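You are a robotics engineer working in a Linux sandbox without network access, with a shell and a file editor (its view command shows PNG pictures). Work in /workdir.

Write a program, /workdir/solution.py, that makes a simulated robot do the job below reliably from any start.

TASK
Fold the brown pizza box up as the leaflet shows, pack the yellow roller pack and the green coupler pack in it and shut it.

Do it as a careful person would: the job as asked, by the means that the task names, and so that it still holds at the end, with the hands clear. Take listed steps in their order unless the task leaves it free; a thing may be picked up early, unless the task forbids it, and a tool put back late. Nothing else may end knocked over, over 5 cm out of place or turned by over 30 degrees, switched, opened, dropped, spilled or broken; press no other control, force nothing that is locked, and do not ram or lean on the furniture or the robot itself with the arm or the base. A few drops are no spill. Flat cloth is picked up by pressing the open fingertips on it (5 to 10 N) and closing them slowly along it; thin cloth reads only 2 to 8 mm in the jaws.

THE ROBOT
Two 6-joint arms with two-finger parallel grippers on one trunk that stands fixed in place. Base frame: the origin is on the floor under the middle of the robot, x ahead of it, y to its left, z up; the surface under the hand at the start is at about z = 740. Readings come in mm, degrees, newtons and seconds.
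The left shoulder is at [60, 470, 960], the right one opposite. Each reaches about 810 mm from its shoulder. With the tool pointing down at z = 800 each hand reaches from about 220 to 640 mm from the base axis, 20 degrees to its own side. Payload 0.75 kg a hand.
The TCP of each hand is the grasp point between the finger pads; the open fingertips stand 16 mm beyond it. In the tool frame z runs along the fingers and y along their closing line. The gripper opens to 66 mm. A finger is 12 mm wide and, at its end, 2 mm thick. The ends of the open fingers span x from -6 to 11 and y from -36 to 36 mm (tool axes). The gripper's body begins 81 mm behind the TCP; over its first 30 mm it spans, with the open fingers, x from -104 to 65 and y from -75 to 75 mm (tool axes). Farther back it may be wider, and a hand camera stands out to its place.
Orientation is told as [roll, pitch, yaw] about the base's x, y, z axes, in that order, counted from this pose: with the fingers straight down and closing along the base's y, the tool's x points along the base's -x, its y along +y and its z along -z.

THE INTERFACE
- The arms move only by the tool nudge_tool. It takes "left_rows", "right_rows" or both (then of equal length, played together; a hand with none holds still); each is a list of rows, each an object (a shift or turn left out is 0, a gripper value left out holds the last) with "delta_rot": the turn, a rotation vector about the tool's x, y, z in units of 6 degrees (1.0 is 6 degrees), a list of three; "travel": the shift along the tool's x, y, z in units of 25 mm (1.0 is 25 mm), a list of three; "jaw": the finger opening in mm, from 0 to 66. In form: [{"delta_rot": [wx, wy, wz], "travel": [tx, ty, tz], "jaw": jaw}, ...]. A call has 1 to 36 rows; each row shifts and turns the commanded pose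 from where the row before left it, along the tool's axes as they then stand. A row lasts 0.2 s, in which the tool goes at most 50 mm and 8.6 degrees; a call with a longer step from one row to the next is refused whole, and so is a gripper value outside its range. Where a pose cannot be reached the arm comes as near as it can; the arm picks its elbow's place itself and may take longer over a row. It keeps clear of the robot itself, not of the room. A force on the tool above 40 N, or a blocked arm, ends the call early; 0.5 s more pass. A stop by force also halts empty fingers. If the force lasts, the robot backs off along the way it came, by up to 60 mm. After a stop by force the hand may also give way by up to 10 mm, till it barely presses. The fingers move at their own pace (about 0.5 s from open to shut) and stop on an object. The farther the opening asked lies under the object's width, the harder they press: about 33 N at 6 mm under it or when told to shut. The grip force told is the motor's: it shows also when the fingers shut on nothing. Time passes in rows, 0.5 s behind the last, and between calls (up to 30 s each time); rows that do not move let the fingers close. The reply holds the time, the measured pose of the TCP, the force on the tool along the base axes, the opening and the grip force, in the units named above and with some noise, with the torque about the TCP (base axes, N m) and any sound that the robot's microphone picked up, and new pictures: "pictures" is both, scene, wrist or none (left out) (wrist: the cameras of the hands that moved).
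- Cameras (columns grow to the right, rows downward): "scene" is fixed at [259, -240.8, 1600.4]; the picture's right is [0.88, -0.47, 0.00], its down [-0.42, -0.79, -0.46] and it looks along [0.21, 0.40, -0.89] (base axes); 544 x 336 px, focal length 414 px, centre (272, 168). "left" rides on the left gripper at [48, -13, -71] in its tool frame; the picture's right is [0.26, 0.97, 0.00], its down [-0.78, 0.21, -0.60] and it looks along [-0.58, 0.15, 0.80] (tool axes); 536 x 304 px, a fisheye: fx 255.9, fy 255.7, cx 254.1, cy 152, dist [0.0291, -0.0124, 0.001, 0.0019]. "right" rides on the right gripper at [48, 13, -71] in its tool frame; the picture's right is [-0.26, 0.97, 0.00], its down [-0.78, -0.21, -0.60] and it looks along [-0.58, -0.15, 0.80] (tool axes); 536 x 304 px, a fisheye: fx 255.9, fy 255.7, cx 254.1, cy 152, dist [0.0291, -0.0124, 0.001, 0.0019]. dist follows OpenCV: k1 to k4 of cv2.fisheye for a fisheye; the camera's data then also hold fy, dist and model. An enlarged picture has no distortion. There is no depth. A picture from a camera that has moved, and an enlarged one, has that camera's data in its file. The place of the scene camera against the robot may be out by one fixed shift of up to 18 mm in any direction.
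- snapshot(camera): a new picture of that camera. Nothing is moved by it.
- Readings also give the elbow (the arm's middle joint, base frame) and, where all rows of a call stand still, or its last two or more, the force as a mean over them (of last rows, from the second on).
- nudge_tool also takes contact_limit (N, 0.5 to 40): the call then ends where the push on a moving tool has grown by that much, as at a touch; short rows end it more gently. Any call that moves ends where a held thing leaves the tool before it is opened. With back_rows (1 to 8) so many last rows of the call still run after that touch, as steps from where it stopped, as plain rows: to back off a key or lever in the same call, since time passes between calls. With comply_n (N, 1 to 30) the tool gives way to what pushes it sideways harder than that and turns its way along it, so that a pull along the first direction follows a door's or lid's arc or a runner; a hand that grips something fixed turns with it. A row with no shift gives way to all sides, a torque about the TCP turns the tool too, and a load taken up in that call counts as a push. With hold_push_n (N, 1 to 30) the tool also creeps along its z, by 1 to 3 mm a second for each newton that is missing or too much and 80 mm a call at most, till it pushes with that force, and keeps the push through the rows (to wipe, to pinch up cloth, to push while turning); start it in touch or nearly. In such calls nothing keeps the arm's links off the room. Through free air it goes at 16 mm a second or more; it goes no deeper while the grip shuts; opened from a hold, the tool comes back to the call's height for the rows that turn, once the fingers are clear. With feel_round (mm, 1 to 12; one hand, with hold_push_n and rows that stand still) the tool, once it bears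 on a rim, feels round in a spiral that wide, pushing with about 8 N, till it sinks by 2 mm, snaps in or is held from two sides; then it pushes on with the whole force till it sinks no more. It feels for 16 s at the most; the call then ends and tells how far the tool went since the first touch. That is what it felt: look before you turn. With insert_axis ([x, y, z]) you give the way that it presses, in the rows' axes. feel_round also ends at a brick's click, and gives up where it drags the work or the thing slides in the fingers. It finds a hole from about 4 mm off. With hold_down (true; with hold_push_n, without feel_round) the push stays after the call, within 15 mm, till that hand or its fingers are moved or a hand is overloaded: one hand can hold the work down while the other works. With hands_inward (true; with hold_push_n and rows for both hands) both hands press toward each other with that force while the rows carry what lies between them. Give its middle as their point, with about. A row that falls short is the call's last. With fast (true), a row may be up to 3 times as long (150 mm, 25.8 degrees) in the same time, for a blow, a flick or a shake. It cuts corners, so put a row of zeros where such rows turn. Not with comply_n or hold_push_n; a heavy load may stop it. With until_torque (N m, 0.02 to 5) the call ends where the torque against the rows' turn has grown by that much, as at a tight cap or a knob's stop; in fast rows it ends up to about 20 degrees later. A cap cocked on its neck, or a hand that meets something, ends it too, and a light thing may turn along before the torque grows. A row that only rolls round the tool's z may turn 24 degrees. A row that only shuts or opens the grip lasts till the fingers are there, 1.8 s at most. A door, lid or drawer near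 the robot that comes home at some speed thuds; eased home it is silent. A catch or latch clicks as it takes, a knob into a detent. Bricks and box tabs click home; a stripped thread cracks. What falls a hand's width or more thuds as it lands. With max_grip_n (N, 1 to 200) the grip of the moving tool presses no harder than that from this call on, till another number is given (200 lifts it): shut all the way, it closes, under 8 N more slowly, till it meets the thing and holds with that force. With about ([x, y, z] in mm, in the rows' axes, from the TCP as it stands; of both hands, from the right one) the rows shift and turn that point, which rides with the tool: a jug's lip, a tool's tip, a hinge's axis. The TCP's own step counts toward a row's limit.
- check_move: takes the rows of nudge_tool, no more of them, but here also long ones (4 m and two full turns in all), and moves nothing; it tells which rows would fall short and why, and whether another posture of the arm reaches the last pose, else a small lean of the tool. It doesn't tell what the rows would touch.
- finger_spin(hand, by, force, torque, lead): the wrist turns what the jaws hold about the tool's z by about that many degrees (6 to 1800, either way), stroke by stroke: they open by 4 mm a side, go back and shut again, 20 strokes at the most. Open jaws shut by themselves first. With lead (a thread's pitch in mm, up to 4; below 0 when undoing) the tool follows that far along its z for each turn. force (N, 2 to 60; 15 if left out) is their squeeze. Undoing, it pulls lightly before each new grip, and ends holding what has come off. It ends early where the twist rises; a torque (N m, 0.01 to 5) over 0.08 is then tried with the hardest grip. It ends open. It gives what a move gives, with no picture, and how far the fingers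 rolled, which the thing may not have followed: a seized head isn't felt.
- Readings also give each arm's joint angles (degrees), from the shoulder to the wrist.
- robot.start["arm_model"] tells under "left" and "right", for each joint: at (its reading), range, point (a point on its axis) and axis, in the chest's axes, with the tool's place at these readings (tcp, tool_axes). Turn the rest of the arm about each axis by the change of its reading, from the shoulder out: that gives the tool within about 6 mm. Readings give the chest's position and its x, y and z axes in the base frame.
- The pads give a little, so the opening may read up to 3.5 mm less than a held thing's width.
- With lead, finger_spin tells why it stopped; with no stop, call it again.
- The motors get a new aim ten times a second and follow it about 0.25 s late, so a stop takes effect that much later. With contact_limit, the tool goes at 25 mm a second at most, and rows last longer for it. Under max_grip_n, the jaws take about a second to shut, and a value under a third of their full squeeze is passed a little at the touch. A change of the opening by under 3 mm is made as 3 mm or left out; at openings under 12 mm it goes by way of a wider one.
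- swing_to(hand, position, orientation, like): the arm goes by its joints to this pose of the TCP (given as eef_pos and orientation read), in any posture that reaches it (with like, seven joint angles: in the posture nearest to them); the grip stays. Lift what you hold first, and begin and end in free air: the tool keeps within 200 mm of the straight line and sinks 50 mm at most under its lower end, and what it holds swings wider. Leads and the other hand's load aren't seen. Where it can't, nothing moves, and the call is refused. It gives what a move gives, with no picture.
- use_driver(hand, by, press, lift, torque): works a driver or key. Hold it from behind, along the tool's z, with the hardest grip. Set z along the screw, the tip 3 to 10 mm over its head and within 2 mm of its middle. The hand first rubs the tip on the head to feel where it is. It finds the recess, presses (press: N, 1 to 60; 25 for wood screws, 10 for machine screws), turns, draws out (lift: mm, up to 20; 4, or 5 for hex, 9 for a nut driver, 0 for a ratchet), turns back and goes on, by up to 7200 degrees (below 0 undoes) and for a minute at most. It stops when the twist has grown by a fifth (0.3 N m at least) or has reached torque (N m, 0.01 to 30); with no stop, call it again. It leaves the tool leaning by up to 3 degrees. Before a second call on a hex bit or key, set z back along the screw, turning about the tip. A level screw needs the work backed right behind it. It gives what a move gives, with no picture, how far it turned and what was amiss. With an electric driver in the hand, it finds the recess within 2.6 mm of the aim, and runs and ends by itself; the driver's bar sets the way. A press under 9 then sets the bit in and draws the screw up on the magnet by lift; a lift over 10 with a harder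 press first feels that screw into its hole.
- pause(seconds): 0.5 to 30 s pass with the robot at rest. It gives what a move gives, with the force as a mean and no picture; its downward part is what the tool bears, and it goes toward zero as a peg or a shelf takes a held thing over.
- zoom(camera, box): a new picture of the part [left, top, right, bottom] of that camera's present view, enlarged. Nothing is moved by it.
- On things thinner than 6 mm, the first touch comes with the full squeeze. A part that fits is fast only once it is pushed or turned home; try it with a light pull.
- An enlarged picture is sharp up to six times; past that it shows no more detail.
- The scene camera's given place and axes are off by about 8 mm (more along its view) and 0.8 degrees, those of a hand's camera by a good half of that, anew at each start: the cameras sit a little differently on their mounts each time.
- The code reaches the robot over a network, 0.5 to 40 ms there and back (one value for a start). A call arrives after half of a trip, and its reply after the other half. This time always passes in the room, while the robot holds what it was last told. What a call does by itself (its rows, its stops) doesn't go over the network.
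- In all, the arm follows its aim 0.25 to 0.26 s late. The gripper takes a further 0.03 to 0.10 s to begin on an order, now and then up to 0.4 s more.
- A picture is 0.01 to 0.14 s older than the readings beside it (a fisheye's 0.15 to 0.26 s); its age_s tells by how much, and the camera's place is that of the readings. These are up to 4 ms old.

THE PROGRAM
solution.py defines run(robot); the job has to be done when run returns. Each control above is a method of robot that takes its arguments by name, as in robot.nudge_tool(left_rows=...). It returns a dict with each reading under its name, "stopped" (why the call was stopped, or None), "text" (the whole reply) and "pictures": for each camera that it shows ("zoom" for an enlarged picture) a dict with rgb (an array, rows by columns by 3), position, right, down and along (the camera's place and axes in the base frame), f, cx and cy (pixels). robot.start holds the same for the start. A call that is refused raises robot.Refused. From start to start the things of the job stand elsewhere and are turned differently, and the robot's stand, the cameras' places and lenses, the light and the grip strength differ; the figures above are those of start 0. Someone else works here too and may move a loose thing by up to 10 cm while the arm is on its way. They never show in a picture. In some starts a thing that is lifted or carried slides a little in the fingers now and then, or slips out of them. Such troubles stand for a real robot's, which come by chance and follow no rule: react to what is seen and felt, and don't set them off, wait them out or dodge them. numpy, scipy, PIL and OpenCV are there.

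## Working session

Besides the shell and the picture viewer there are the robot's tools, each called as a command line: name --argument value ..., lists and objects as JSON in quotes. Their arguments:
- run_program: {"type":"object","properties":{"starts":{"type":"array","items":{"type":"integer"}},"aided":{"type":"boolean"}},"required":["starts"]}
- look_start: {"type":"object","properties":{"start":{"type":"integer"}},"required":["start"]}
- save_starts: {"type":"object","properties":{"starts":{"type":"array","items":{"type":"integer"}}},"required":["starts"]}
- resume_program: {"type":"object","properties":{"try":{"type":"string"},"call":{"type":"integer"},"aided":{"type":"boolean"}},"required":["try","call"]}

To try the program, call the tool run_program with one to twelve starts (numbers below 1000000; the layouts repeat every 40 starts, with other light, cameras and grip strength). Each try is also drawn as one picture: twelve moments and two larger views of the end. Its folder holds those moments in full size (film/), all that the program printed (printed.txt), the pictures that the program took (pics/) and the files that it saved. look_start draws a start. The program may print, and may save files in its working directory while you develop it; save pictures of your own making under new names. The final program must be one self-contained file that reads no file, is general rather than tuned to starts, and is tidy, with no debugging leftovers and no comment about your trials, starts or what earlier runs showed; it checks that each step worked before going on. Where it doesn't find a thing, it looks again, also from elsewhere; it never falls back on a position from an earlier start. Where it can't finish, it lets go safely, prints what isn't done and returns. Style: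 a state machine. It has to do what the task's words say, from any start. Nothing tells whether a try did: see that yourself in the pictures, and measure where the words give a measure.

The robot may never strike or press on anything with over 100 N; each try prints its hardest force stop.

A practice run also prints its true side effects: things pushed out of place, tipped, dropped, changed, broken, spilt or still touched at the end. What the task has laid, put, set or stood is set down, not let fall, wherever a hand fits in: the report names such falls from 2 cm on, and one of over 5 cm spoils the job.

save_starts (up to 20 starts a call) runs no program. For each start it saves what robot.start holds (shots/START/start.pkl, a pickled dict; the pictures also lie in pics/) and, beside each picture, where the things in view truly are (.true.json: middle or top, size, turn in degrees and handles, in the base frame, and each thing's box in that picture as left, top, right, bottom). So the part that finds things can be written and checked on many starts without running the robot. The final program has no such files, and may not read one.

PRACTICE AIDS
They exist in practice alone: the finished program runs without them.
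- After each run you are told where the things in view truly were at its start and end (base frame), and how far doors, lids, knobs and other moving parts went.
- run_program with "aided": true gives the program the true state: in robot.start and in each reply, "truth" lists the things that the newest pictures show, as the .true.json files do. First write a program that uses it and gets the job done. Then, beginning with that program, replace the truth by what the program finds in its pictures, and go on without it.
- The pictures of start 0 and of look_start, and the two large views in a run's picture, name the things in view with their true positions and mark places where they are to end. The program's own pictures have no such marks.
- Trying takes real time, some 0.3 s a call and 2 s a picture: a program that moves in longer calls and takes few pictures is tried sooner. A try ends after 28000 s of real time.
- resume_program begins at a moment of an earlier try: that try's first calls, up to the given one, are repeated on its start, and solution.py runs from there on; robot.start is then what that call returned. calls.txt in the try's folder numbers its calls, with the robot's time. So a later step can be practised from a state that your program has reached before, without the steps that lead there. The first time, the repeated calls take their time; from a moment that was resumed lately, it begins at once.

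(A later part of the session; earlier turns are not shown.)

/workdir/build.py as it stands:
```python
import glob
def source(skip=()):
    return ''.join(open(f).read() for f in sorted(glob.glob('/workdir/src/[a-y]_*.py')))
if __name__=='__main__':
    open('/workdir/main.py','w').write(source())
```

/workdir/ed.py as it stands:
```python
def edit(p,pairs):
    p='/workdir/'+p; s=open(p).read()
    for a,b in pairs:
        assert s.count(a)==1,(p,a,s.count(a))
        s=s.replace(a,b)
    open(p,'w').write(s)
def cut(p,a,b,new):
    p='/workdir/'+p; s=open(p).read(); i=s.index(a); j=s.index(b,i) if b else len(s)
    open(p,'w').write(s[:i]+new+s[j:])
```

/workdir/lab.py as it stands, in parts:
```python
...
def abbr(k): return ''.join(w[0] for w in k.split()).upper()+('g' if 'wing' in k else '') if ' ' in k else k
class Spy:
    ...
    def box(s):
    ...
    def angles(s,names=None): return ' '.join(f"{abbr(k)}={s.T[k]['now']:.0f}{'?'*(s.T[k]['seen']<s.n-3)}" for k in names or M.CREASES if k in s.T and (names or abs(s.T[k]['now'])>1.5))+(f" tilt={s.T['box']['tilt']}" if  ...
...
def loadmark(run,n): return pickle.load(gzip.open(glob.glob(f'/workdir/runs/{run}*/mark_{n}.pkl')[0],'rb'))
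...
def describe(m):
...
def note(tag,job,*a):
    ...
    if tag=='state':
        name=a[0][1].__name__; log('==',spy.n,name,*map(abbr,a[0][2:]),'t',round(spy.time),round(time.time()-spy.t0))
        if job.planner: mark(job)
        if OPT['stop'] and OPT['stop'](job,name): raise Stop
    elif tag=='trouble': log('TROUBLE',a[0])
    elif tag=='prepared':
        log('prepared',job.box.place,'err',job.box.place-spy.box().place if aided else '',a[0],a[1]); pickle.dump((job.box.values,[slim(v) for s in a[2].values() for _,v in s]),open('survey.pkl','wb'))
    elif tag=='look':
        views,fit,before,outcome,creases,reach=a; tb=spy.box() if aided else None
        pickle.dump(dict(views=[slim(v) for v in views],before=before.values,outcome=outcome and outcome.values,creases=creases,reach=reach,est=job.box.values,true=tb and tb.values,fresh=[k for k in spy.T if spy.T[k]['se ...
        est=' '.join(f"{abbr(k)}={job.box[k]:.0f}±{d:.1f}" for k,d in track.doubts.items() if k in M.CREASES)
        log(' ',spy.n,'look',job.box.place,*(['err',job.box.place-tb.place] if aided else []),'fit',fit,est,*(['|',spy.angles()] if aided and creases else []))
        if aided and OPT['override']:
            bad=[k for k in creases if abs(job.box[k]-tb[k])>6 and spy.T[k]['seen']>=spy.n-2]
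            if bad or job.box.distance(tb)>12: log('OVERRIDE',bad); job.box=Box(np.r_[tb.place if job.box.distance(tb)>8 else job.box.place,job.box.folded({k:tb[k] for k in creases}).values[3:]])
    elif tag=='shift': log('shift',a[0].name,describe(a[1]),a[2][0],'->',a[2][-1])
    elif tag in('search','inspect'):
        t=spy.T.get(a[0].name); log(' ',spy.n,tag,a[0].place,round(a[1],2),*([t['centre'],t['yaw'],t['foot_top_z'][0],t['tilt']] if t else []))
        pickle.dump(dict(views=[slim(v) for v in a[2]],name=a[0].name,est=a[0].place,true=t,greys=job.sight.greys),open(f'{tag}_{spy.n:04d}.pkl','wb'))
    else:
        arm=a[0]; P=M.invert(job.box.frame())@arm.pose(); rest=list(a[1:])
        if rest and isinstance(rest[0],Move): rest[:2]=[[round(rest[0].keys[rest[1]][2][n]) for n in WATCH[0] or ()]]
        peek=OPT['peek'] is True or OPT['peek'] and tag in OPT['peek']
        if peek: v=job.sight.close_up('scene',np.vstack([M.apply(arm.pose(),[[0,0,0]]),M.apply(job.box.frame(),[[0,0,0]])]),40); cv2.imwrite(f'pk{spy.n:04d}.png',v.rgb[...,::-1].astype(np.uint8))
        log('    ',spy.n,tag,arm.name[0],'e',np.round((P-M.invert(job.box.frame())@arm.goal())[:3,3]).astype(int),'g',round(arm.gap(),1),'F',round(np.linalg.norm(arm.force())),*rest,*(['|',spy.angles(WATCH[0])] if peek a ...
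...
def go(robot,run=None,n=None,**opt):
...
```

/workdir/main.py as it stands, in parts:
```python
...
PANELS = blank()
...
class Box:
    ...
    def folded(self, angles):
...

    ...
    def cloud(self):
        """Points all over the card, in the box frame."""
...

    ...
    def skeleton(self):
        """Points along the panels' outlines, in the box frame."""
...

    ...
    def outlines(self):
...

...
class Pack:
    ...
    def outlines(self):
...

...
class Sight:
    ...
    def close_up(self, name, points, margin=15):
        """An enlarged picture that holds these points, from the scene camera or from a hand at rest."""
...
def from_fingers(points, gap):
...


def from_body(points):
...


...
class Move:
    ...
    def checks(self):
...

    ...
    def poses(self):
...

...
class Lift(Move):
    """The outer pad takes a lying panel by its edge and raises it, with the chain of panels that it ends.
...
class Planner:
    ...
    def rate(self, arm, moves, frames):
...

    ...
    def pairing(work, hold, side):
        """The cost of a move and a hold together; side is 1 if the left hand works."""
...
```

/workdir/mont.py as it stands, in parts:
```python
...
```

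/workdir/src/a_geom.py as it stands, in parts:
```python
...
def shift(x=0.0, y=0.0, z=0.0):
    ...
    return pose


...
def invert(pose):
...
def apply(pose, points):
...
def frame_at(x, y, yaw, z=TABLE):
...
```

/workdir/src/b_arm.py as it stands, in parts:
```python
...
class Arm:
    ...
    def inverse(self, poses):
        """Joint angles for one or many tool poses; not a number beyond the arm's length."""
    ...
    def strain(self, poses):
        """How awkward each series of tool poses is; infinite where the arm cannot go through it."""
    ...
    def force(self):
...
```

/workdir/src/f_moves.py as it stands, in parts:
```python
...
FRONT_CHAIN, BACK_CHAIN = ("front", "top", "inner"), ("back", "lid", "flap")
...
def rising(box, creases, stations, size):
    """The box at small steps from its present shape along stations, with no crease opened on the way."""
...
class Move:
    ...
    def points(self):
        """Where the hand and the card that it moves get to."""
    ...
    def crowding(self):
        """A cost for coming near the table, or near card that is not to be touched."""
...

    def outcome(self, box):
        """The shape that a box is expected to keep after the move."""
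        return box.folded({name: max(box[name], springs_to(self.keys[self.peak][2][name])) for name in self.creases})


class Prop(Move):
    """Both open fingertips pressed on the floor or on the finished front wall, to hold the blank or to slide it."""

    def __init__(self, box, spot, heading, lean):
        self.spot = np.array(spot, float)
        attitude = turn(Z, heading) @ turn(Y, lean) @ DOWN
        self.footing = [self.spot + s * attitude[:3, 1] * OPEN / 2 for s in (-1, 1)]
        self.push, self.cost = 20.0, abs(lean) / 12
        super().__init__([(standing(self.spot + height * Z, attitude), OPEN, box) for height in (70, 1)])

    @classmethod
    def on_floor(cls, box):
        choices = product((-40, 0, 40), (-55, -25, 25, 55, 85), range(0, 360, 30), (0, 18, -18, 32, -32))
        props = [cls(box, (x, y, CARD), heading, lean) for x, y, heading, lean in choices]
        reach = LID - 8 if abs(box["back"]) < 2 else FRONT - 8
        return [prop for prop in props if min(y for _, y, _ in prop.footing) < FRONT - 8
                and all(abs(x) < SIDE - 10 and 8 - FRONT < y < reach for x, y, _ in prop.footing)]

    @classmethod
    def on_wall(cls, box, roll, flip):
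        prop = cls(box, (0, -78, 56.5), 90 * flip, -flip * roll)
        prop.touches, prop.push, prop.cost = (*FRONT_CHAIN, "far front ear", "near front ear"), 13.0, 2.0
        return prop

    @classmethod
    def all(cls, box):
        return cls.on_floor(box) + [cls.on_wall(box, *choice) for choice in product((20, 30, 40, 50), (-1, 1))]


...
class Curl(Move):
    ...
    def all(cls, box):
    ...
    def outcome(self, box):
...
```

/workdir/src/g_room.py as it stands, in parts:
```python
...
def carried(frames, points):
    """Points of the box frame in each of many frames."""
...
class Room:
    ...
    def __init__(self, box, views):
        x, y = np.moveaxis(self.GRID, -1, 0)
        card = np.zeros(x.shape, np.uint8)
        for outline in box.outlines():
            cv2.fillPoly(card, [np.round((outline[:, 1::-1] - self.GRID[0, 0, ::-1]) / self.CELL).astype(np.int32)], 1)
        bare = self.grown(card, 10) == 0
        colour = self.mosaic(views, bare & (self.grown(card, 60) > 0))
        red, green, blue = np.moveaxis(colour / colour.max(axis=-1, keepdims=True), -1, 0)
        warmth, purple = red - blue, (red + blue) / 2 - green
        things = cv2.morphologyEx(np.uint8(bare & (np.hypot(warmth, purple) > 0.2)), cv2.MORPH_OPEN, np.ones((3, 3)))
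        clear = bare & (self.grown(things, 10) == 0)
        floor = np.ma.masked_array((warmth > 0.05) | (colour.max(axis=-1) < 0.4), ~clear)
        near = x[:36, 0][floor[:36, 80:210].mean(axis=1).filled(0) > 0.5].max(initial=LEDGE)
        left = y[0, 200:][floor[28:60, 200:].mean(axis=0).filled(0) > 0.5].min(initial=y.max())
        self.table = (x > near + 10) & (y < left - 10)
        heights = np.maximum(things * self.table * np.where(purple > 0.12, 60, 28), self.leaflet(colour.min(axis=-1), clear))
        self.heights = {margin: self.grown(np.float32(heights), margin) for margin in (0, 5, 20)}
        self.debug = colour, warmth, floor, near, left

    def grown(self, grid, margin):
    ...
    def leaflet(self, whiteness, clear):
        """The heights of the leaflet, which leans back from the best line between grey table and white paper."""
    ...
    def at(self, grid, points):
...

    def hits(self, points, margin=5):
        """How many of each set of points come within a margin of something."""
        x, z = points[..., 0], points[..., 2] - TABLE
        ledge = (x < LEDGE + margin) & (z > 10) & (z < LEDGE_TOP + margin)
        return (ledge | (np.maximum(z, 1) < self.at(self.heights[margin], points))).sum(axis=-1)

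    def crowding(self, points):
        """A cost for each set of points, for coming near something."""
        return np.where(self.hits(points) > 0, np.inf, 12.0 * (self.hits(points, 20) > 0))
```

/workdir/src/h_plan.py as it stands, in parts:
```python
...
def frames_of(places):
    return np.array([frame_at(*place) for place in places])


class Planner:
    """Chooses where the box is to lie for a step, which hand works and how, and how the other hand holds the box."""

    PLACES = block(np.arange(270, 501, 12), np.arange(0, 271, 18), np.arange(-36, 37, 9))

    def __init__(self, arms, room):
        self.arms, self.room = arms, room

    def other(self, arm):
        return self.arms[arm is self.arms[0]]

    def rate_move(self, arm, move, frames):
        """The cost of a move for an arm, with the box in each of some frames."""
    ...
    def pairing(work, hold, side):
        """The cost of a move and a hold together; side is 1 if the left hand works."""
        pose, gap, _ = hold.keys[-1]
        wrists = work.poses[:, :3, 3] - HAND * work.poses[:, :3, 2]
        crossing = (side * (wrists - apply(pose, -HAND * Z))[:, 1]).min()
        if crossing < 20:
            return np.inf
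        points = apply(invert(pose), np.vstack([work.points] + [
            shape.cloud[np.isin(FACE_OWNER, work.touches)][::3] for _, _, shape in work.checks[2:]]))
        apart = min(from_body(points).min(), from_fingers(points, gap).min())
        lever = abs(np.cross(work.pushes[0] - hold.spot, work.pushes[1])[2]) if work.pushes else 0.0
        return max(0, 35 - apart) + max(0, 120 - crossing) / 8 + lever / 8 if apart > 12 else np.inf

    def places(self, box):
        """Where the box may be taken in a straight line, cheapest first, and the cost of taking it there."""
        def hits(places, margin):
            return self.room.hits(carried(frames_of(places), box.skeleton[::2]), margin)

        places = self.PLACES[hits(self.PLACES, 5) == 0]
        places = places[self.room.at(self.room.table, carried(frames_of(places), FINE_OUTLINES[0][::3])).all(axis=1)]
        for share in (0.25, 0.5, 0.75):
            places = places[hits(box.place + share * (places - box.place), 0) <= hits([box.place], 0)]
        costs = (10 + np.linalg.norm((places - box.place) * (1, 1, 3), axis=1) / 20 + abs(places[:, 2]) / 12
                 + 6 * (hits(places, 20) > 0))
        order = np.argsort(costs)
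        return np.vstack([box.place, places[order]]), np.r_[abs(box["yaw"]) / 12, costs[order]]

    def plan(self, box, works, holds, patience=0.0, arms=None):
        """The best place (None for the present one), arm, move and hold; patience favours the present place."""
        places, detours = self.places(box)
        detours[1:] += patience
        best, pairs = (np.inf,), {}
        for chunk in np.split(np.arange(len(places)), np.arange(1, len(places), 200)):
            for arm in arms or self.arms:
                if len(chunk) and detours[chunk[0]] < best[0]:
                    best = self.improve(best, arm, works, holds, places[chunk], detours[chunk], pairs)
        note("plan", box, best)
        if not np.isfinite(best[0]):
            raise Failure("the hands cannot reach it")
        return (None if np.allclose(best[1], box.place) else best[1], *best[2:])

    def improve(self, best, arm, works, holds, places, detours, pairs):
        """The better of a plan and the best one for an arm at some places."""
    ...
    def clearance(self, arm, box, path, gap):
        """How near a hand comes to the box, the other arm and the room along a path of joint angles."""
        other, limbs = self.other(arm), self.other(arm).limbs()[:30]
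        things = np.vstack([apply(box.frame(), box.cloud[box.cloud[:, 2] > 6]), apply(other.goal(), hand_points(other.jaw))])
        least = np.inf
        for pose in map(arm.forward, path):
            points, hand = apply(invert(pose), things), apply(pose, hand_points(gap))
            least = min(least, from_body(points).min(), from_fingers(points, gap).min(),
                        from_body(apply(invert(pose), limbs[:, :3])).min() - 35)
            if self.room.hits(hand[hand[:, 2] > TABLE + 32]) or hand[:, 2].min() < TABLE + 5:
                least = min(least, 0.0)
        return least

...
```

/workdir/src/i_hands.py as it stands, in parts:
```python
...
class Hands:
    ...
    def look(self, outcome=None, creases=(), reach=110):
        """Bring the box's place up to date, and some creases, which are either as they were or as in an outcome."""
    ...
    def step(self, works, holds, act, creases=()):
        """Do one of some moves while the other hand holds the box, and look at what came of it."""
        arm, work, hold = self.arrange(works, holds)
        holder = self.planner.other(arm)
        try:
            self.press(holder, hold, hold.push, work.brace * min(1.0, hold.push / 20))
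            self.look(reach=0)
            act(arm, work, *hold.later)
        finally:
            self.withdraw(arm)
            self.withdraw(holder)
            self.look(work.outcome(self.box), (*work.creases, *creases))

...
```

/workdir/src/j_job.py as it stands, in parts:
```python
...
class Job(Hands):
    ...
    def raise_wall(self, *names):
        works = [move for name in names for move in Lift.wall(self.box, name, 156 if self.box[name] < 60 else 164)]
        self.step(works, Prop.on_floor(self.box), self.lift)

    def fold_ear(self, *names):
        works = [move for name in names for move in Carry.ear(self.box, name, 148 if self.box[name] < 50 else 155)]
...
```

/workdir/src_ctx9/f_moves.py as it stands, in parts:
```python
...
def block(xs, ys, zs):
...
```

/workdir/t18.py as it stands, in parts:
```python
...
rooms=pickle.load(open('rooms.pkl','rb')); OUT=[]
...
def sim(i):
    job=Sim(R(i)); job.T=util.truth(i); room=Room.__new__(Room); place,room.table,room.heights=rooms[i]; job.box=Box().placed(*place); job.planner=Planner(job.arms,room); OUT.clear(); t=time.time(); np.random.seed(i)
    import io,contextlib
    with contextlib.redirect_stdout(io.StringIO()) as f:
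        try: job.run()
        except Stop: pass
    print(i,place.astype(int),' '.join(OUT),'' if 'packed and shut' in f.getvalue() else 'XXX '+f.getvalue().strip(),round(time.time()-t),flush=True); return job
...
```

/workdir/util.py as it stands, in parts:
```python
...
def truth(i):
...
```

View /workdir/view/m.png

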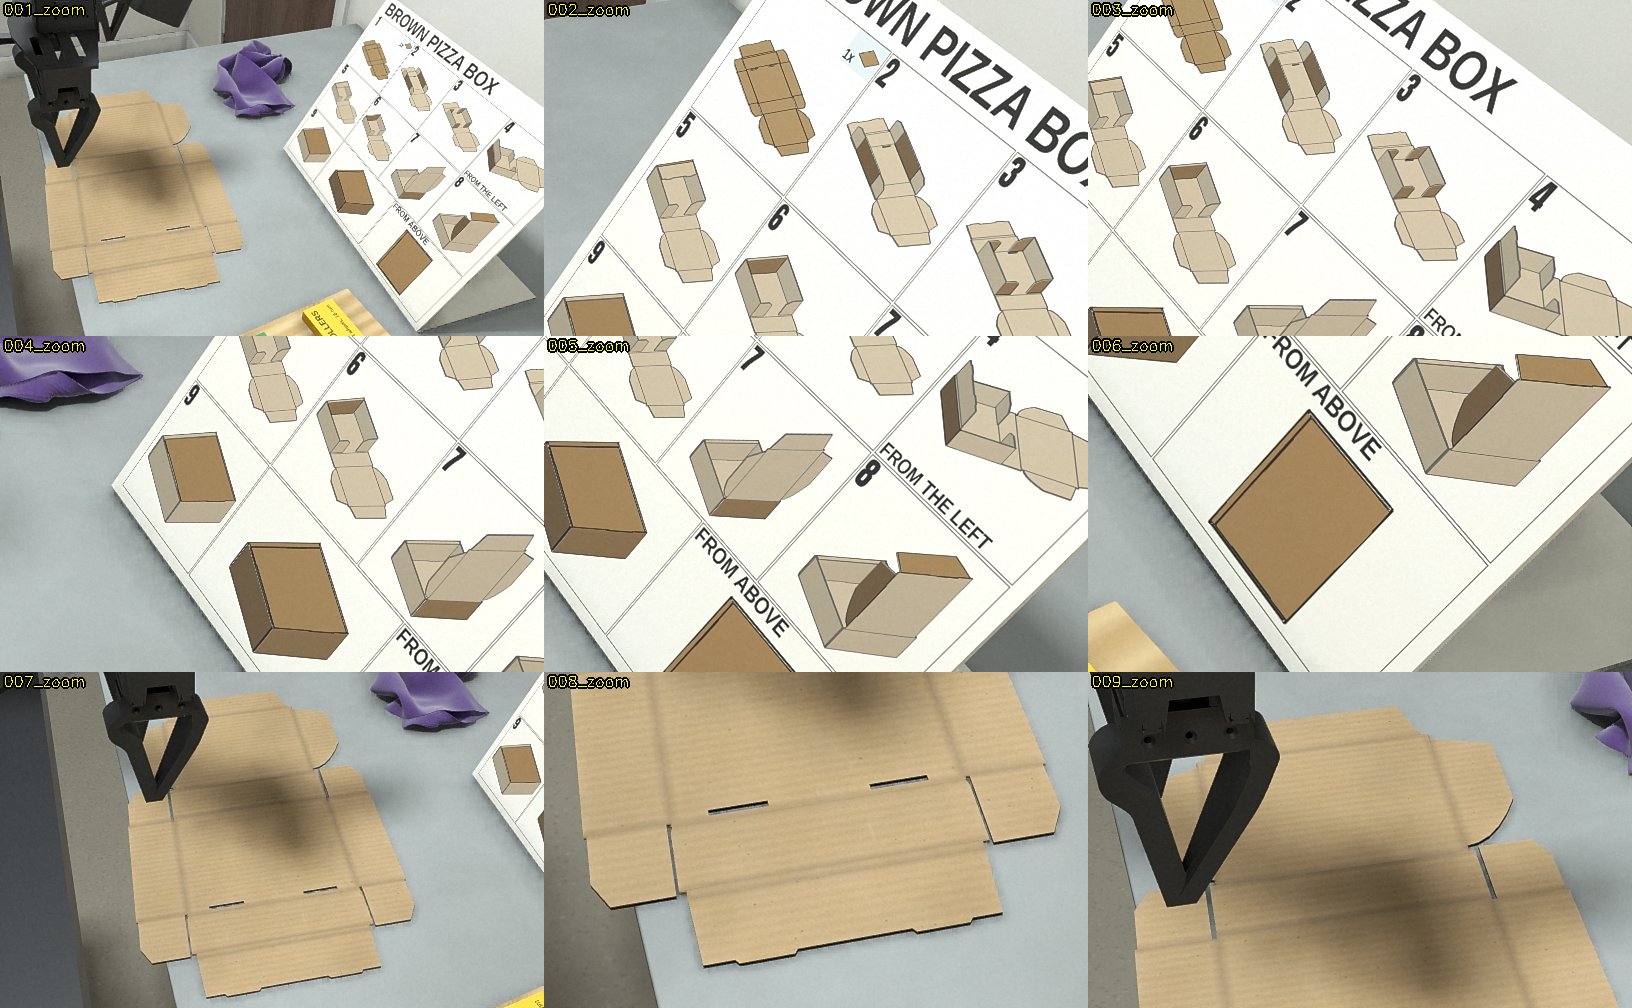

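```bash
cd /workdir && pkill -f t18.py; cat o_all.txt | tail -n +31 | grep XXX | cut -c1-200; python3 - <<'E'
from ed import *
edit('src/g_room.py',[
("""        heights = np.maximum(things * self.table * np.where(purple > 0.12, 60, 28), self.leaflet(colour.min(axis=-1), clear))
        self.heights = {margin: self.grown(np.float32(heights), margin) for margin in (0, 5, 20)}
""","""        cloth = np.float32(things * self.table * (purple > 0.12) * 60)
        solid = np.float32(np.maximum(things * self.table * (purple <= 0.12) * 28, self.leaflet(colour.min(axis=-1), clear)))
        self.heights = {margin: self.grown(np.maximum(solid, cloth), margin) for margin in (5, 20)}
        self.heights[0] = np.maximum(solid, -self.grown(-self.grown(cloth, 10), 25))
"""),
("""        return np.where(self.hits(points) > 0, np.inf, 12.0 * (self.hits(points, 20) > 0))
""","""        costs = 12.0 * (self.hits(points, 20) > 0)
        for margin, cost in ((5, 37.0), (0, np.inf)):
            near = np.flatnonzero(costs)
            costs[near[self.hits(points[near], margin) > 0]] = cost
        return costs
"""),
("def hits(self, points, margin=5):","def hits(self, points, margin):")])
edit('src/h_plan.py',[
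("""    PLACES = block(np.arange(270, 501, 12), np.arange(0, 271, 18), np.arange(-36, 37, 9))
""","""    COARSE = block(np.arange(270, 501, 12), np.arange(0, 271, 18), np.arange(-36, 37, 9))
    FINE = block(np.arange(270, 501, 6), np.arange(-27, 271, 9), np.arange(-45, 46, 4.5))
"""),
("""    def places(self, box):
        \"\"\"Where the box may be taken in a straight line, cheapest first, and the cost of taking it there.\"\"\"
        def hits(places, margin):
            return self.room.hits(carried(frames_of(places), box.skeleton[::2]), margin)

        places = self.PLACES[hits(self.PLACES, 5) == 0]
        places = places[self.room.at(self.room.table, carried(frames_of(places), FINE_OUTLINES[0][::3])).all(axis=1)]
        for share in (0.25, 0.5, 0.75):
            places = places[hits(box.place + share * (places - box.place), 0) <= hits([box.place], 0)]
        costs = (10 + np.linalg.norm((places - box.place) * (1, 1, 3), axis=1) / 20 + abs(places[:, 2]) / 12
                 + 6 * (hits(places, 20) > 0))
""","""    def places(self, box, grid):
        \"\"\"Where the box may be taken in a straight line, cheapest first, and the cost of taking it there.\"\"\"
        def hits(places):
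            return self.room.hits(carried(frames_of(places), outline), 0)

        outline = box.folded({name: max(0, box[name]) for name in CREASES}).skeleton[::2]
        places = grid[self.room.at(self.room.table, carried(frames_of(grid), FINE_OUTLINES[0][::3])).all(axis=1)]
        places = np.vstack([part[hits(part) == 0] for part in np.array_split(places, 20)])
        for share in (0.25, 0.5, 0.75):
            places = places[hits(box.place + share * (places - box.place)) <= hits([box.place]) + 1]
        costs = (10 + np.linalg.norm((places - box.place) * (1, 1, 3), axis=1) / 20 + abs(places[:, 2]) / 12
                 + np.minimum(self.room.crowding(carried(frames_of(places), box.skeleton[::2])), 50) / 2)
"""),
("""        places, detours = self.places(box)
        detours[1:] += patience
        best, pairs = (np.inf,), {}
        for chunk in np.split(np.arange(len(places)), np.arange(1, len(places), 200)):
            for arm in arms or self.arms:
                if len(chunk) and detours[chunk[0]] < best[0]:
                    best = self.improve(best, arm, works, holds, places[chunk], detours[chunk], pairs)
""","""        best, pairs = (np.inf,), {}
        for grid in (self.COARSE, self.FINE):
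            places, detours = self.places(box, grid)
            detours[1:] += patience
            for chunk, arm in product(np.split(np.arange(len(places)), range(1, len(places), 200)), arms or self.arms):
                if len(chunk) and detours[chunk[0]] < best[0]:
                    best = self.improve(best, arm, works, holds, places[chunk], detours[chunk], pairs)
            if best[0] < 65:
                break
"""),
("""    return np.array([frame_at(*place) for place in places])
""","""    x, y, yaw = np.reshape(places, (-1, 3)).T
    frames = np.tile(shift(z=TABLE), (len(x), 1, 1))
    frames[:, :2] = np.moveaxis([[cos(yaw), -sin(yaw), 0 * x, x], [sin(yaw), cos(yaw), 0 * x, y]], -1, 0)
    return frames
"""),
("""        return max(0, 35 - apart) + max(0, 120 - crossing) / 8 + lever / 8 if apart > 12 else np.inf
""","""        return max(0, 35 - apart) + max(0, 120 - crossing) / 8 + lever / 8 if apart > 12 and lever < 125 else np.inf
"""),
("self.room.hits(hand[hand[:, 2] > TABLE + 32])","self.room.hits(hand[hand[:, 2] > TABLE + 32], 5)")])
cut('src/f_moves.py','''    @classmethod
    def on_floor(cls, box):''','''    @classmethod
    def on_wall''','''    @classmethod
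    def on_floor(cls, box):
        """Props on the floor, and at a higher cost on the flat panels next to it."""
        low = -(INNER_EDGE if max(abs(box[name]) for name in FRONT_CHAIN) < 3 else FRONT)
        high = FLAP if max(abs(box["back"]), abs(box["lid"])) < 3 else FRONT
        choices = product((-40, 0, 40), (-150, -108, -55, -25, 25, 55, 85, 120), range(0, 360, 30), (0, 18, -18, 32, -32))
        props = [cls(box, (x, y, CARD), heading, lean) for x, y, heading, lean in choices if low < y < high]
        for prop in props:
            prop.cost += max(0.0, min(abs(y) for _, y, _ in prop.footing) - FRONT + 20) / 3
        return [prop for prop in props if all(abs(x) < SIDE - 12 and low + 8 < y < high - 8 for x, y, _ in prop.footing)]

''')
edit('src/f_moves.py',[('''    @classmethod
    def wall(cls, box, name, angle):
        way = rising(box, [name], [[angle]], 6)
        return [cls([name], SIDE + WALL, 12, -8, way, *choice) for choice in product((-55, -20, 20, 55), (-28, 28), (-1, 1))]
''','''    def outcome(self, box):
        """The ears of a side wall meet the flat card on the way, and are bent outward."""
        ears = [name for name in CREASES if PANELS[name][0] == self.creases[-1] and name.endswith("ear")]
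        return super().outcome(box).folded(dict.fromkeys(ears, -35))

    @classmethod
    def wall(cls, box, name, angle):
        way = rising(box, [name], [[angle]], 6)
        return [cls([name], SIDE + WALL, 12, -8, way, *choice) for choice in product((-55, -20, 20, 55), (-28, 28), (-1, 1))]
''')])
edit('src/j_job.py',[("self.step(works, Prop.on_floor(self.box), self.lift)\n\n    def fold_ear","self.step(works, Prop.on_floor(self.box), self.lift)\n\n    def fold_ear")])
edit('src/i_hands.py',[("""            self.look(work.outcome(self.box), (*work.creases, *creases))""","""            outcome = work.outcome(self.box)
            self.look(outcome, [name for name in CREASES if name in (*work.creases, *creases) or outcome[name] != self.box[name]])""")])
s=open('t18.py').read()
s=s.replace("place,room.table,room.heights=rooms[i];","place,room.table,h=rooms[i]; room.heights=dict(h); cloth=np.float32(h[0]==60)*60; room.heights[0]=np.maximum(h[0]-cloth,-room.grown(-room.grown(cloth,10),25));")
open('t18.py','w').write(s)
E
timeout 550 python3 t18.py 25 0 5 29
```

```text
33 [460 126   3] slide(390,144,9) FW:l13 (390,108,36) NW:r17 NFE:r9 (354,108,0) FBE:l15 NBE:l31 XXX While raising the side walls and their ears: the hands cannot reach it 18
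25 [315 102   0] FW:l19 XXX While raising the side walls and their ears: the hands cannot reach it 6
0 [465 232  10] slide(390,234,9) FW:l18 (432,198,-22) NW:l45 FBE:l15 NBE:l15 NFE:l36 (402,234,-9) FFE:l25 (378,162,-36) (378,162,-36) front:r53 (354,90,0) front:r25 back:l8 NWg:l2 (354,252,0) FWg:l9 NWg:l12 FWg:l18 back:l8 flap:l7 (366,108,0) y:r30 (354,90,0) g:r38 (390,108,0) back:l20  41
5 [459 211  -2] slide(390,180,9) FW:l13 (390,162,27) NW:r39 FBE:l16 (366,162,0) NBE:l12 NFE:l28 (366,216,0) FFE:l24 (366,162,0) front:r8 (354,54,0) front:r11 back:l10 NWg:l2 (366,90,27) FWg:l10 (354,54,0) NWg:l2 FWg:l2 back:l2 flap:l2 y:r16 g:r27 (390,72,0) back:l20  38
29 [358 205 -13] FW:l16 (378,126,36) NW:r33 FBE:l11 NFE:r12 (366,162,0) NBE:l12 (366,216,0) FFE:l24 (330,144,0) front:r2 (330,72,0) front:r11 (402,54,0) back:l3 NWg:l2 (378,54,36) FWg:l6 (378,36,0) NWg:l2 FWg:l2 back:l4 flap:l3 y:r26 (330,36,0) g:r20 (390,36,0) back:l20  36
```

```bash
cd /workdir && cat > t21.py <<'E'
from t18 import *
job=sim(int(sys.argv[1])); P=job.planner; box=job.box; room=P.room
works=Lift.wall(box,'near wall',156)
places,_=P.places(box,P.FINE); print(len(places))
for yaw in np.unique(P.FINE[:,2]):
    g=P.FINE[P.FINE[:,2]==yaw]; ok=places[places[:,2]==yaw]
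    if not len(ok): continue
    best=ok[ok[:,0].argmax()]; g=np.array([(x,best[1],yaw) for x in range(300,480,3)])
    r=[P.rate(a,works,frames_of(g)).min(axis=1) for a in job.arms]
    print(yaw,'max x',best,ok[ok[:,0]==best[0],1],'work from',[g[np.isfinite(c),0].min(initial=999) for c in r])
E
python3 t21.py 25
```

```text
25 [315 102   0] FW:l19 XXX While raising the side walls and their ears: the hands cannot reach it 6
2348
-18.0 max x [312. 270. -18.] [270.] work from [np.float64(405.0), np.float64(999.0)]
-13.5 max x [324.  252.  -13.5] [252. 270.] work from [np.float64(396.0), np.float64(999.0)]
-9.0 max x [348. 270.  -9.] [270.] work from [np.float64(396.0), np.float64(999.0)]
-4.5 max x [366.  270.   -4.5] [270.] work from [np.float64(399.0), np.float64(999.0)]
0.0 max x [384. 270.   0.] [270.] work from [np.float64(396.0), np.float64(999.0)]
4.5 max x [402.  270.    4.5] [270.] work from [np.float64(390.0), np.float64(999.0)]
9.0 max x [396. 270.   9.] [270.] work from [np.float64(381.0), np.float64(999.0)]
13.5 max x [384.  261.   13.5] [261. 270.] work from [np.float64(375.0), np.float64(999.0)]
18.0 max x [378. 270.  18.] [270.] work from [np.float64(369.0), np.float64(999.0)]
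22.5 max x [366.  261.   22.5] [261. 270.] work from [np.float64(363.0), np.float64(999.0)]
27.0 max x [360. 270.  27.] [270. 252. 261.] work from [np.float64(360.0), np.float64(999.0)]
31.5 max x [354.  261.   31.5] [261. 270.] work from [np.float64(363.0), np.float64(999.0)]
36.0 max x [348. 270.  36.] [270. 252. 261.] work from [np.float64(366.0), np.float64(999.0)]
40.5 max x [342.  252.   40.5] [252. 261. 270.] work from [np.float64(369.0), np.float64(999.0)]
45.0 max x [342. 261.  45.] [261. 270.] work from [np.float64(372.0), np.float64(999.0)]
```

```bash
cd /workdir && python3 -c "
import util,numpy as np
T=util.truth(25)
for k,t in T.items():
    if 'pizza box ' not in k: print(k,{a:t[a] for a in t if a in('centre','size','yaw','foot_top_z','tilt')})
"
```

```text
brown pizza box {'centre': [315.0, 102.0, 741.0], 'size': [183.0, 163.0, 3.0], 'yaw': 0.0, 'tilt': 0, 'foot_top_z': [740.0, 743.0]}
yellow roller pack {'centre': [313.0, -278.0, 757.0], 'size': [70.0, 46.0, 17.0], 'yaw': 0.0, 'tilt': 0, 'foot_top_z': [749.0, 766.0]}
green coupler pack {'centre': [313.0, -168.0, 757.0], 'size': [62.0, 50.0, 16.0], 'yaw': 0.0, 'tilt': 0, 'foot_top_z': [749.0, 765.0]}
box leaflet {'centre': [580.0, 38.0, 873.0], 'size': [420.0, 193.0, 265.0], 'yaw': -104.0, 'tilt': 0, 'foot_top_z': [740.0, 1005.0]}
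small plywood board {'centre': [313.0, -223.0, 744.0], 'size': [100.0, 240.0, 9.0], 'yaw': 0.0, 'tilt': 0, 'foot_top_z': [740.0, 749.0]}
```

```bash
cd /workdir && cat >> t21.py <<'E'
holds=Prop.on_floor(box); fr=frames_of(places); w=P.rate(job.arms[0],works,fr); ok=np.isfinite(w.min(axis=1)); print(places[ok].tolist()); 
h=P.rate(job.arms[1],holds,fr[ok]); print(h.min(axis=1))
for k in np.flatnonzero(np.isfinite(w[ok].min(axis=0))): print(describe(works[k]),w[ok][:,k].min())
for k in np.flatnonzero(np.isfinite(h.min(axis=0)))[:60]: print(describe(holds[k]),h[:,k].min().round(),[P.pairing(works[j],holds[k],1) for j in np.flatnonzero(np.isfinite(w[ok].min(axis=0)))])
E
python3 t21.py 25 | tail -n +18 | cut -c1-400 | head -40
```

```text
[[360.0, 270.0, 27.0], [372.0, 270.0, 18.0], [366.0, 261.0, 22.5], [360.0, 252.0, 27.0], [366.0, 270.0, 22.5], [360.0, 261.0, 27.0], [384.0, 216.0, 9.0], [384.0, 225.0, 9.0], [384.0, 234.0, 9.0], [384.0, 243.0, 9.0], [390.0, 252.0, 4.5], [378.0, 243.0, 13.5], [384.0, 252.0, 9.0], [390.0, 261.0, 4.5], [390.0, 252.0, 9.0], [396.0, 261.0, 4.5], [378.0, 252.0, 13.5], [384.0, 261.0, 9.0], [390.0, 270.0
[23.5 22.6 22.6 15.4 22.6 23.   8.6  8.6  8.6 10.2 15.9 10.1 15.8 22.6 18.1 22.6 13.1 22.6 22.6 22.6 23.1 23.7 20.5 22.6 15.8 22.6 22.6 22.7 22.6 23.1 22.7 22.8]
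Lift NW tip[-119  -61    5] z[  1   0 -10] y[10 -2  1] 27.8236980765369
Lift NW tip[-119  -26    5] z[  1   0 -10] y[10 -2  1] 17.809563798085023
Lift NW tip[-119   14    5] z[  1   0 -10] y[10 -2  1] 23.66045628708373
Prop  tip[ -40 -150    6] z[  3   0 -10] y[ 0 10  0] 27.0 [inf, inf, inf]
Prop  tip[ -40 -150    7] z[ 5  0 -8] y[ 0 10  0] 21.0 [inf, inf, inf]
Prop  tip[ -40 -150    6] z[  3   2 -10] y[-5  9  0] 21.0 [inf, inf, inf]
Prop  tip[ -40 -150    7] z[ 5  3 -8] y[-5  9  0] 23.0 [inf, inf, inf]
Prop  tip[ -40 -150    6] z[  2   3 -10] y[-9  5  0] 25.0 [inf, inf, inf]
Prop  tip[ -40 -150    7] z[ 3  5 -8] y[-9  5  0] 27.0 [inf, inf, inf]
Prop  tip[ -40 -150    6] z[  0   3 -10] y[-10   0   0] 32.0 [inf, inf, inf]
Prop  tip[ -40 -150    7] z[ 0  5 -8] y[-10   0   0] 32.0 [inf, inf, inf]
Prop  tip[ -40 -150    7] z[-3  5 -8] y[-9 -5  0] 44.0 [inf, inf, inf]
Prop  tip[ -40 -150    6] z[  3   0 -10] y[  0 -10   0] 24.0 [inf, inf, inf]
Prop  tip[ -40 -150    7] z[ 5  0 -8] y[  0 -10   0] 22.0 [inf, inf, inf]
Prop  tip[ -40 -150    6] z[  3   2 -10] y[ 5 -9  0] 29.0 [inf, inf, inf]
Prop  tip[ -40 -150    7] z[ 5  3 -8] y[ 5 -9  0] 23.0 [inf, inf, inf]
Prop  tip[ -40 -150    6] z[  2   3 -10] y[ 9 -5  0] 48.0 [inf, inf, inf]
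Prop  tip[ -40 -150    7] z[ 3  5 -8] y[ 9 -5  0] 27.0 [inf, inf, inf]
Prop  tip[ -40 -150    6] z[  0   3 -10] y[10  0  0] 31.0 [inf, inf, inf]
Prop  tip[ -40 -150    7] z[ 0  5 -8] y[10  0  0] 32.0 [inf, inf, inf]
Prop  tip[ -40 -150    7] z[-3  5 -8] y[9 5 0] 80.0 [inf, inf, inf]
Prop  tip[ -40 -108    6] z[  3   2 -10] y[-5  9  0] 29.0 [inf, inf, inf]
Prop  tip[ -40 -108    7] z[ 5  3 -8] y[-5  9  0] 9.0 [inf, inf, inf]
Prop  tip[ -40 -108    6] z[  2   3 -10] y[-9  5  0] 27.0 [inf, inf, inf]
Prop  tip[ -40 -108    7] z[ 3  5 -8] y[-9  5  0] 13.0 [inf, inf, inf]
Prop  tip[ -40 -108    7] z[ 0  5 -8] y[-10   0   0] 18.0 [inf, inf, inf]
Prop  tip[ -40 -108    6] z[  3   2 -10] y[ 5 -9  0] 26.0 [inf, inf, inf]
Prop  tip[ -40 -108    7] z[ 5  3 -8] y[ 5 -9  0] 9.0 [inf, inf, inf]
Prop  tip[ -40 -108    7] z[ 3  5 -8] y[ 9 -5  0] 22.0 [inf, inf, inf]
Prop  tip[ -40 -108    7] z[ 0  5 -8] y[10  0  0] 18.0 [inf, inf, inf]
Prop  tip[-40 -55   7] z[ 3  5 -8] y[-9  5  0] 16.0 [inf, inf, inf]
Prop  tip[   0 -150    7] z[ 5  0 -8] y[ 0 10  0] 27.0 [inf, inf, inf]
Prop  tip[   0 -150    6] z[  3   2 -10] y[-5  9  0] 33.0 [inf, inf, inf]
Prop  tip[   0 -150    7] z[ 5  3 -8] y[-5  9  0] 23.0 [inf, inf, inf]
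Prop  tip[   0 -150    6] z[  2   3 -10] y[-9  5  0] 35.0 [inf, inf, inf]
Prop  tip[   0 -150    7] z[ 3  5 -8] y[-9  5  0] 27.0 [inf, inf, inf]
Prop  tip[   0 -150    7] z[ 0  5 -8] y[-10   0   0] 32.0 [inf, inf, inf]
Prop  tip[   0 -150    7] z[ 5  0 -8] y[  0 -10   0] 24.0 [inf, inf, inf]
```

```bash
cd /workdir && python3 - <<'E'
s=open('t21.py').read().split('for k in np.flatnonzero(np.isfinite(w[ok]')[0]
s+='''
def parts(work,hold,side):
    pose, gap, _ = hold.keys[-1]
    wrists = work.poses[:, :3, 3] - HAND * work.poses[:, :3, 2]
    crossing = (side * (wrists - apply(pose, -HAND * Z))[:, 1]).min()
    points = apply(invert(pose), np.vstack([work.points] + [shape.cloud[np.isin(FACE_OWNER, work.touches)][::3] for _, _, shape in work.checks[2:]]))
    return round(crossing), round(from_body(points).min()), round(from_fingers(points, gap).min()), round(abs(np.cross(work.pushes[0] - hold.spot, work.pushes[1])[2]))
for k in np.flatnonzero(np.isfinite(h.min(axis=0))):
    if h[:,k].min()<24: print(describe(holds[k]),h[:,k].min().round(),[parts(works[j],holds[k],1) for j in np.flatnonzero(np.isfinite(w[ok].min(axis=0)))])
for j in np.flatnonzero(np.isfinite(w[ok].min(axis=0))): print(works[j].poses[-1][:3,:3].round(1).T.ravel())
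'''
open('t21.py','w').write(s)
E
python3 t21.py 25 | tail -n +20 | cut -c1-200 | head -40
```

```text
Prop  tip[ -40 -150    7] z[ 5  0 -8] y[ 0 10  0] 21.0 [(-10, -31, -13, 95), (25, -32, -8, 130), (65, -19, -13, 170)]
Prop  tip[ -40 -150    6] z[  3   2 -10] y[-5  9  0] 21.0 [(21, -27, -10, 95), (56, -28, -8, 130), (96, -21, -8, 170)]
Prop  tip[ -40 -150    7] z[ 5  3 -8] y[-5  9  0] 23.0 [(45, -20, -10, 95), (80, -23, -8, 130), (120, -15, -13, 170)]
Prop  tip[ -40 -150    7] z[ 5  0 -8] y[  0 -10   0] 22.0 [(-10, -31, -13, 95), (25, -32, -7, 130), (65, -20, -9, 170)]
Prop  tip[ -40 -150    7] z[ 5  3 -8] y[ 5 -9  0] 23.0 [(49, -20, -10, 95), (84, -22, -9, 130), (124, -13, -13, 170)]
Prop  tip[ -40 -108    7] z[ 5  3 -8] y[-5  9  0] 9.0 [(3, -34, -9, 53), (38, -25, -11, 88), (78, -23, -7, 128)]
Prop  tip[ -40 -108    7] z[ 3  5 -8] y[-9  5  0] 13.0 [(44, -27, -9, 53), (79, -21, -6, 88), (119, -22, -8, 128)]
Prop  tip[ -40 -108    7] z[ 0  5 -8] y[-10   0   0] 18.0 [(59, -23, -6, 53), (94, -19, -6, 88), (134, -10, -4, 128)]
Prop  tip[ -40 -108    7] z[ 5  3 -8] y[ 5 -9  0] 9.0 [(7, -34, -13, 53), (42, -25, -11, 88), (82, -22, -6, 128)]
Prop  tip[ -40 -108    7] z[ 3  5 -8] y[ 9 -5  0] 22.0 [(50, -27, -9, 53), (85, -22, -6, 88), (125, -16, -8, 128)]
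Prop  tip[ -40 -108    7] z[ 0  5 -8] y[10  0  0] 18.0 [(66, -19, -2, 53), (101, -23, -6, 88), (141, -8, -2, 128)]
Prop  tip[-40 -55   7] z[ 3  5 -8] y[-9  5  0] 16.0 [(-9, -29, -12, 0), (26, -29, -10, 35), (66, -21, -13, 75)]
Prop  tip[   0 -150    7] z[ 5  3 -8] y[-5  9  0] 23.0 [(45, -23, -10, 95), (80, -24, -1, 130), (120, -16, -12, 170)]
Prop  tip[   0 -150    7] z[ 5  3 -8] y[ 5 -9  0] 23.0 [(49, -21, -5, 95), (84, -20, -2, 130), (124, -12, -12, 170)]
Prop  tip[   0 -108    7] z[ 5  3 -8] y[-5  9  0] 12.0 [(3, -34, -11, 53), (38, -29, -11, 88), (78, -24, -1, 128)]
Prop  tip[   0 -108    7] z[ 3  5 -8] y[-9  5  0] 13.0 [(44, -26, -12, 53), (79, -16, -3, 88), (119, -18, -11, 128)]
Prop  tip[   0 -108    7] z[ 5  3 -8] y[ 5 -9  0] 10.0 [(7, -33, -13, 53), (42, -26, -11, 88), (82, -21, -5, 128)]
Prop  tip[  40 -150    7] z[ 5  3 -8] y[-5  9  0] 23.0 [(45, -22, -8, 95), (80, -13, 1, 130), (120, -15, -11, 170)]
[-0.1  0.9  0.5  1.  -0.   0.1  0.1  0.5 -0.9]
[-0.1  0.9  0.5  1.  -0.   0.1  0.1  0.5 -0.9]
[-0.1  0.9  0.5  1.  -0.   0.1  0.1  0.5 -0.9]
```

```bash
cd /workdir && python3 - <<'E'
s=open('t21.py').read().split('places,_=')[0]
s+='''
for place in ((384,216,9),(360,252,27),(366,144,9)):
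  print(place); fr=frames_of([place])
  for a in job.arms:
    for w,ch in zip(works,product((-55, -20, 20, 55), (-28, 28), (-1, 1))):
        q=a.inverse(fr[0]@w.poses); pts=carried(fr,w.points)[0]; led=pts[(pts[:,2]>TABLE+10)&(pts[:,2]<TABLE+93)][:,0].min()
        if ch[0]==-55: print(a.name,ch,np.nanmin(q,axis=0).round(),np.nanmax(q,axis=0).round(),np.isnan(q).any(),a.strain(fr[0]@w.poses).round(),'ledge',round(led),round(w.crowding))
'''
open('t22.py','w').write(s)
E
python3 t22.py 25 | cut -c1-200 | head -40
```

```text
25 [315 102   0] FW:l19 XXX While raising the side walls and their ears: the hands cannot reach it 6
(384, 216, 9)
left (-55, -28, -1) [ 56.  20.  77. -19.  35. -21.] [ 66.  47. 113. -10.  81.  -5.] False 0.0 ledge 188 16
left (-55, -28, 1) [ 56.  19.  79. -19.  34. 158.] [ 66.  46. 114. -10.  80. 175.] False inf ledge 188 12
left (-55, 28, -1) [  41.   17.  112.  -15.    6. -141.] [ 62.  29. 134. 175.  47. 167.] False inf ledge 184 0
left (-55, 28, 1) [  41.   17.  114.  -16.    8. -180.] [ 62.  28. 136. 174.  46. 179.] False inf ledge 181 0
right (-55, -28, -1) [ 61.  55.  37.  -4.  31. 129.] [ 74.  67.  65.  18.  58. 162.] True inf ledge 188 16
right (-55, -28, 1) [ 62.  56.  32.  -3.  33. -50.] [ 74.  69.  62.  17.  62. -18.] True inf ledge 188 12
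right (-55, 28, -1) [71. nan nan nan nan nan] [77. nan nan nan nan nan] True inf ledge 184 0
right (-55, 28, 1) [71. nan nan nan nan nan] [77. nan nan nan nan nan] True inf ledge 181 0
(360, 252, 27)
left (-55, -28, -1) [ 51.  22.  80. -13.  38.  -5.] [ 62.  46. 111.  -7.  83.   5.] False 0.0 ledge 186 16
left (-55, -28, 1) [  51.   20.   82.  -13.   37. -180.] [ 61.  45. 113.  -7.  83. 179.] False inf ledge 186 12
left (-55, 28, -1) [  43.   15.  110. -170.    2. -124.] [ 61.  30. 134. 103.  50. 155.] False inf ledge 186 0
left (-55, 28, 1) [  43.   15.  112. -174.    1. -164.] [ 62.  29. 136. 128.  49. 167.] False inf ledge 186 0
right (-55, -28, -1) [ 60.  59.  25.   3.  40. 108.] [ 73.  70.  56.  25.  63. 140.] True inf ledge 186 16
right (-55, -28, 1) [ 61.  60.  16.   3.  42. -71.] [ 73.  74.  53.  24.  67. -39.] True inf ledge 186 12
right (-55, 28, -1) [72. nan nan nan nan nan] [78. nan nan nan nan nan] True inf ledge 186 0
right (-55, 28, 1) [72. nan nan nan nan nan] [79. nan nan nan nan nan] True inf ledge 186 0
(366, 144, 9)
left (-55, -28, -1) [ 62.  29.  55. -16.  43. -17.] [71. 58. 98. -9. 92. -3.] False 0.0 ledge 170 16
left (-55, -28, 1) [ 61.  28.  59. -16.  42. 163.] [ 71.  56. 100. -10.  91. 177.] False inf ledge 170 12
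left (-55, 28, -1) [ 52.  23.  97. -75.   4. -91.] [ 69.  36. 122.  66.  54.  65.] False inf ledge 166 0
left (-55, 28, 1) [  51.   23.  100.  -97.    4. -177.] [ 69.  35. 124.  80.  53. 129.] False inf ledge 163 0
right (-55, -28, -1) [ 59.  41.  56.  -8.  18. 116.] [ 73.  57.  90.  28.  70. 167.] False 22.0 ledge 170 16
right (-55, -28, 1) [ 60.  42.  51.  -8.  20. -62.] [ 74.  59.  88.  26.  72. -13.] False 13.0 ledge 170 12
right (-55, 28, -1) [ 70.  50.  16. -14.  62. 146.] [ 77.  77.  57.  -7.  94. 147.] True inf ledge 166 0
right (-55, 28, 1) [ 70.  52.  51.  -7.  64. -34.] [ 77.  59.  54.  -7.  70. -33.] True inf ledge 163 0/workdir/t22.py:10: RuntimeWarning: All-NaN slice encountered
  if ch[0]==-55: print(a.name,ch,np.nanmin(q,axis=0).round(),np.nanmax(q,axis=0).round(),np.isnan(q).any(),a.strain(fr[0]@w.poses).round(),'ledge',round(led),round(w.crowding))
```

```bash
cd /workdir && python3 - <<'E'
from ed import *
edit('lab.py',[("""        views,fit,before,outcome,creases,reach=a; tb=spy.box() if aided else None
""","""        views,fit,before,outcome,creases,reach=a; n0=spy.n-3
        for k in creases if aided else ():
            if k not in spy.T or spy.T[k]['seen']<=n0:
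                b=spy.box().folded({c:job.box[c] for c in creases}); job.sight.close_up('scene',b.outlines()[list(PANELS).index(k)],4)
        tb=spy.box() if aided else None
"""),("fresh=[k for k in spy.T if spy.T[k]['seen']>=spy.n-2]","fresh=[k for k in spy.T if spy.T[k]['seen']>n0]"),
("*(['|',spy.angles()] if aided and creases else []))","*(['|',' '.join(f\"{abbr(k)}={tb[k]:.0f}{'?'*(spy.T.get(k,{}).get('seen',0)<=n0)}\" for k in creases)] if aided and creases else []))"),
("and spy.T[k]['seen']>=spy.n-2]\n            if bad","and spy.T.get(k,{}).get('seen',0)>n0]\n            if bad"),
("job.box.folded({k:tb[k] for k in creases})","job.box.folded({k:tb[k] for k in bad})"),
("""        if peek: v=""","""        if not OPT['verbose'] and not peek and tag in('insist','play','closing','drag','down','rock','up') and np.linalg.norm(arm.force())<30: return
        if peek: v=""")])
E
cat > solution.py <<'E'
import sys; sys.path.insert(0,'/workdir')
from lab import *
def run(robot): go(robot,'068_start6',152,verbose=False,stop=lambda job,name: name in('raise_lid',) or sum(job.tries.values())>10)
E
python3 - <<'E'
import sys; sys.path.insert(0,'/workdir')
from lab import *
d=loadmark('068_start6',152); job=d['job']; job.box=job.box.folded({'far front ear':-35,'far back ear':-35}); pickle.dump(d,gzip.open('/workdir/runs/068_start6/mark_152.pkl','wb',1))
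E
(OMP_NUM_THREADS=1 nohup nice -n 19 python3 t18.py $(seq 30 39) $(seq 1 4) $(seq 6 24) 26 27 28 > o_all.txt 2>&1 &)
```

```text
(no output)
```

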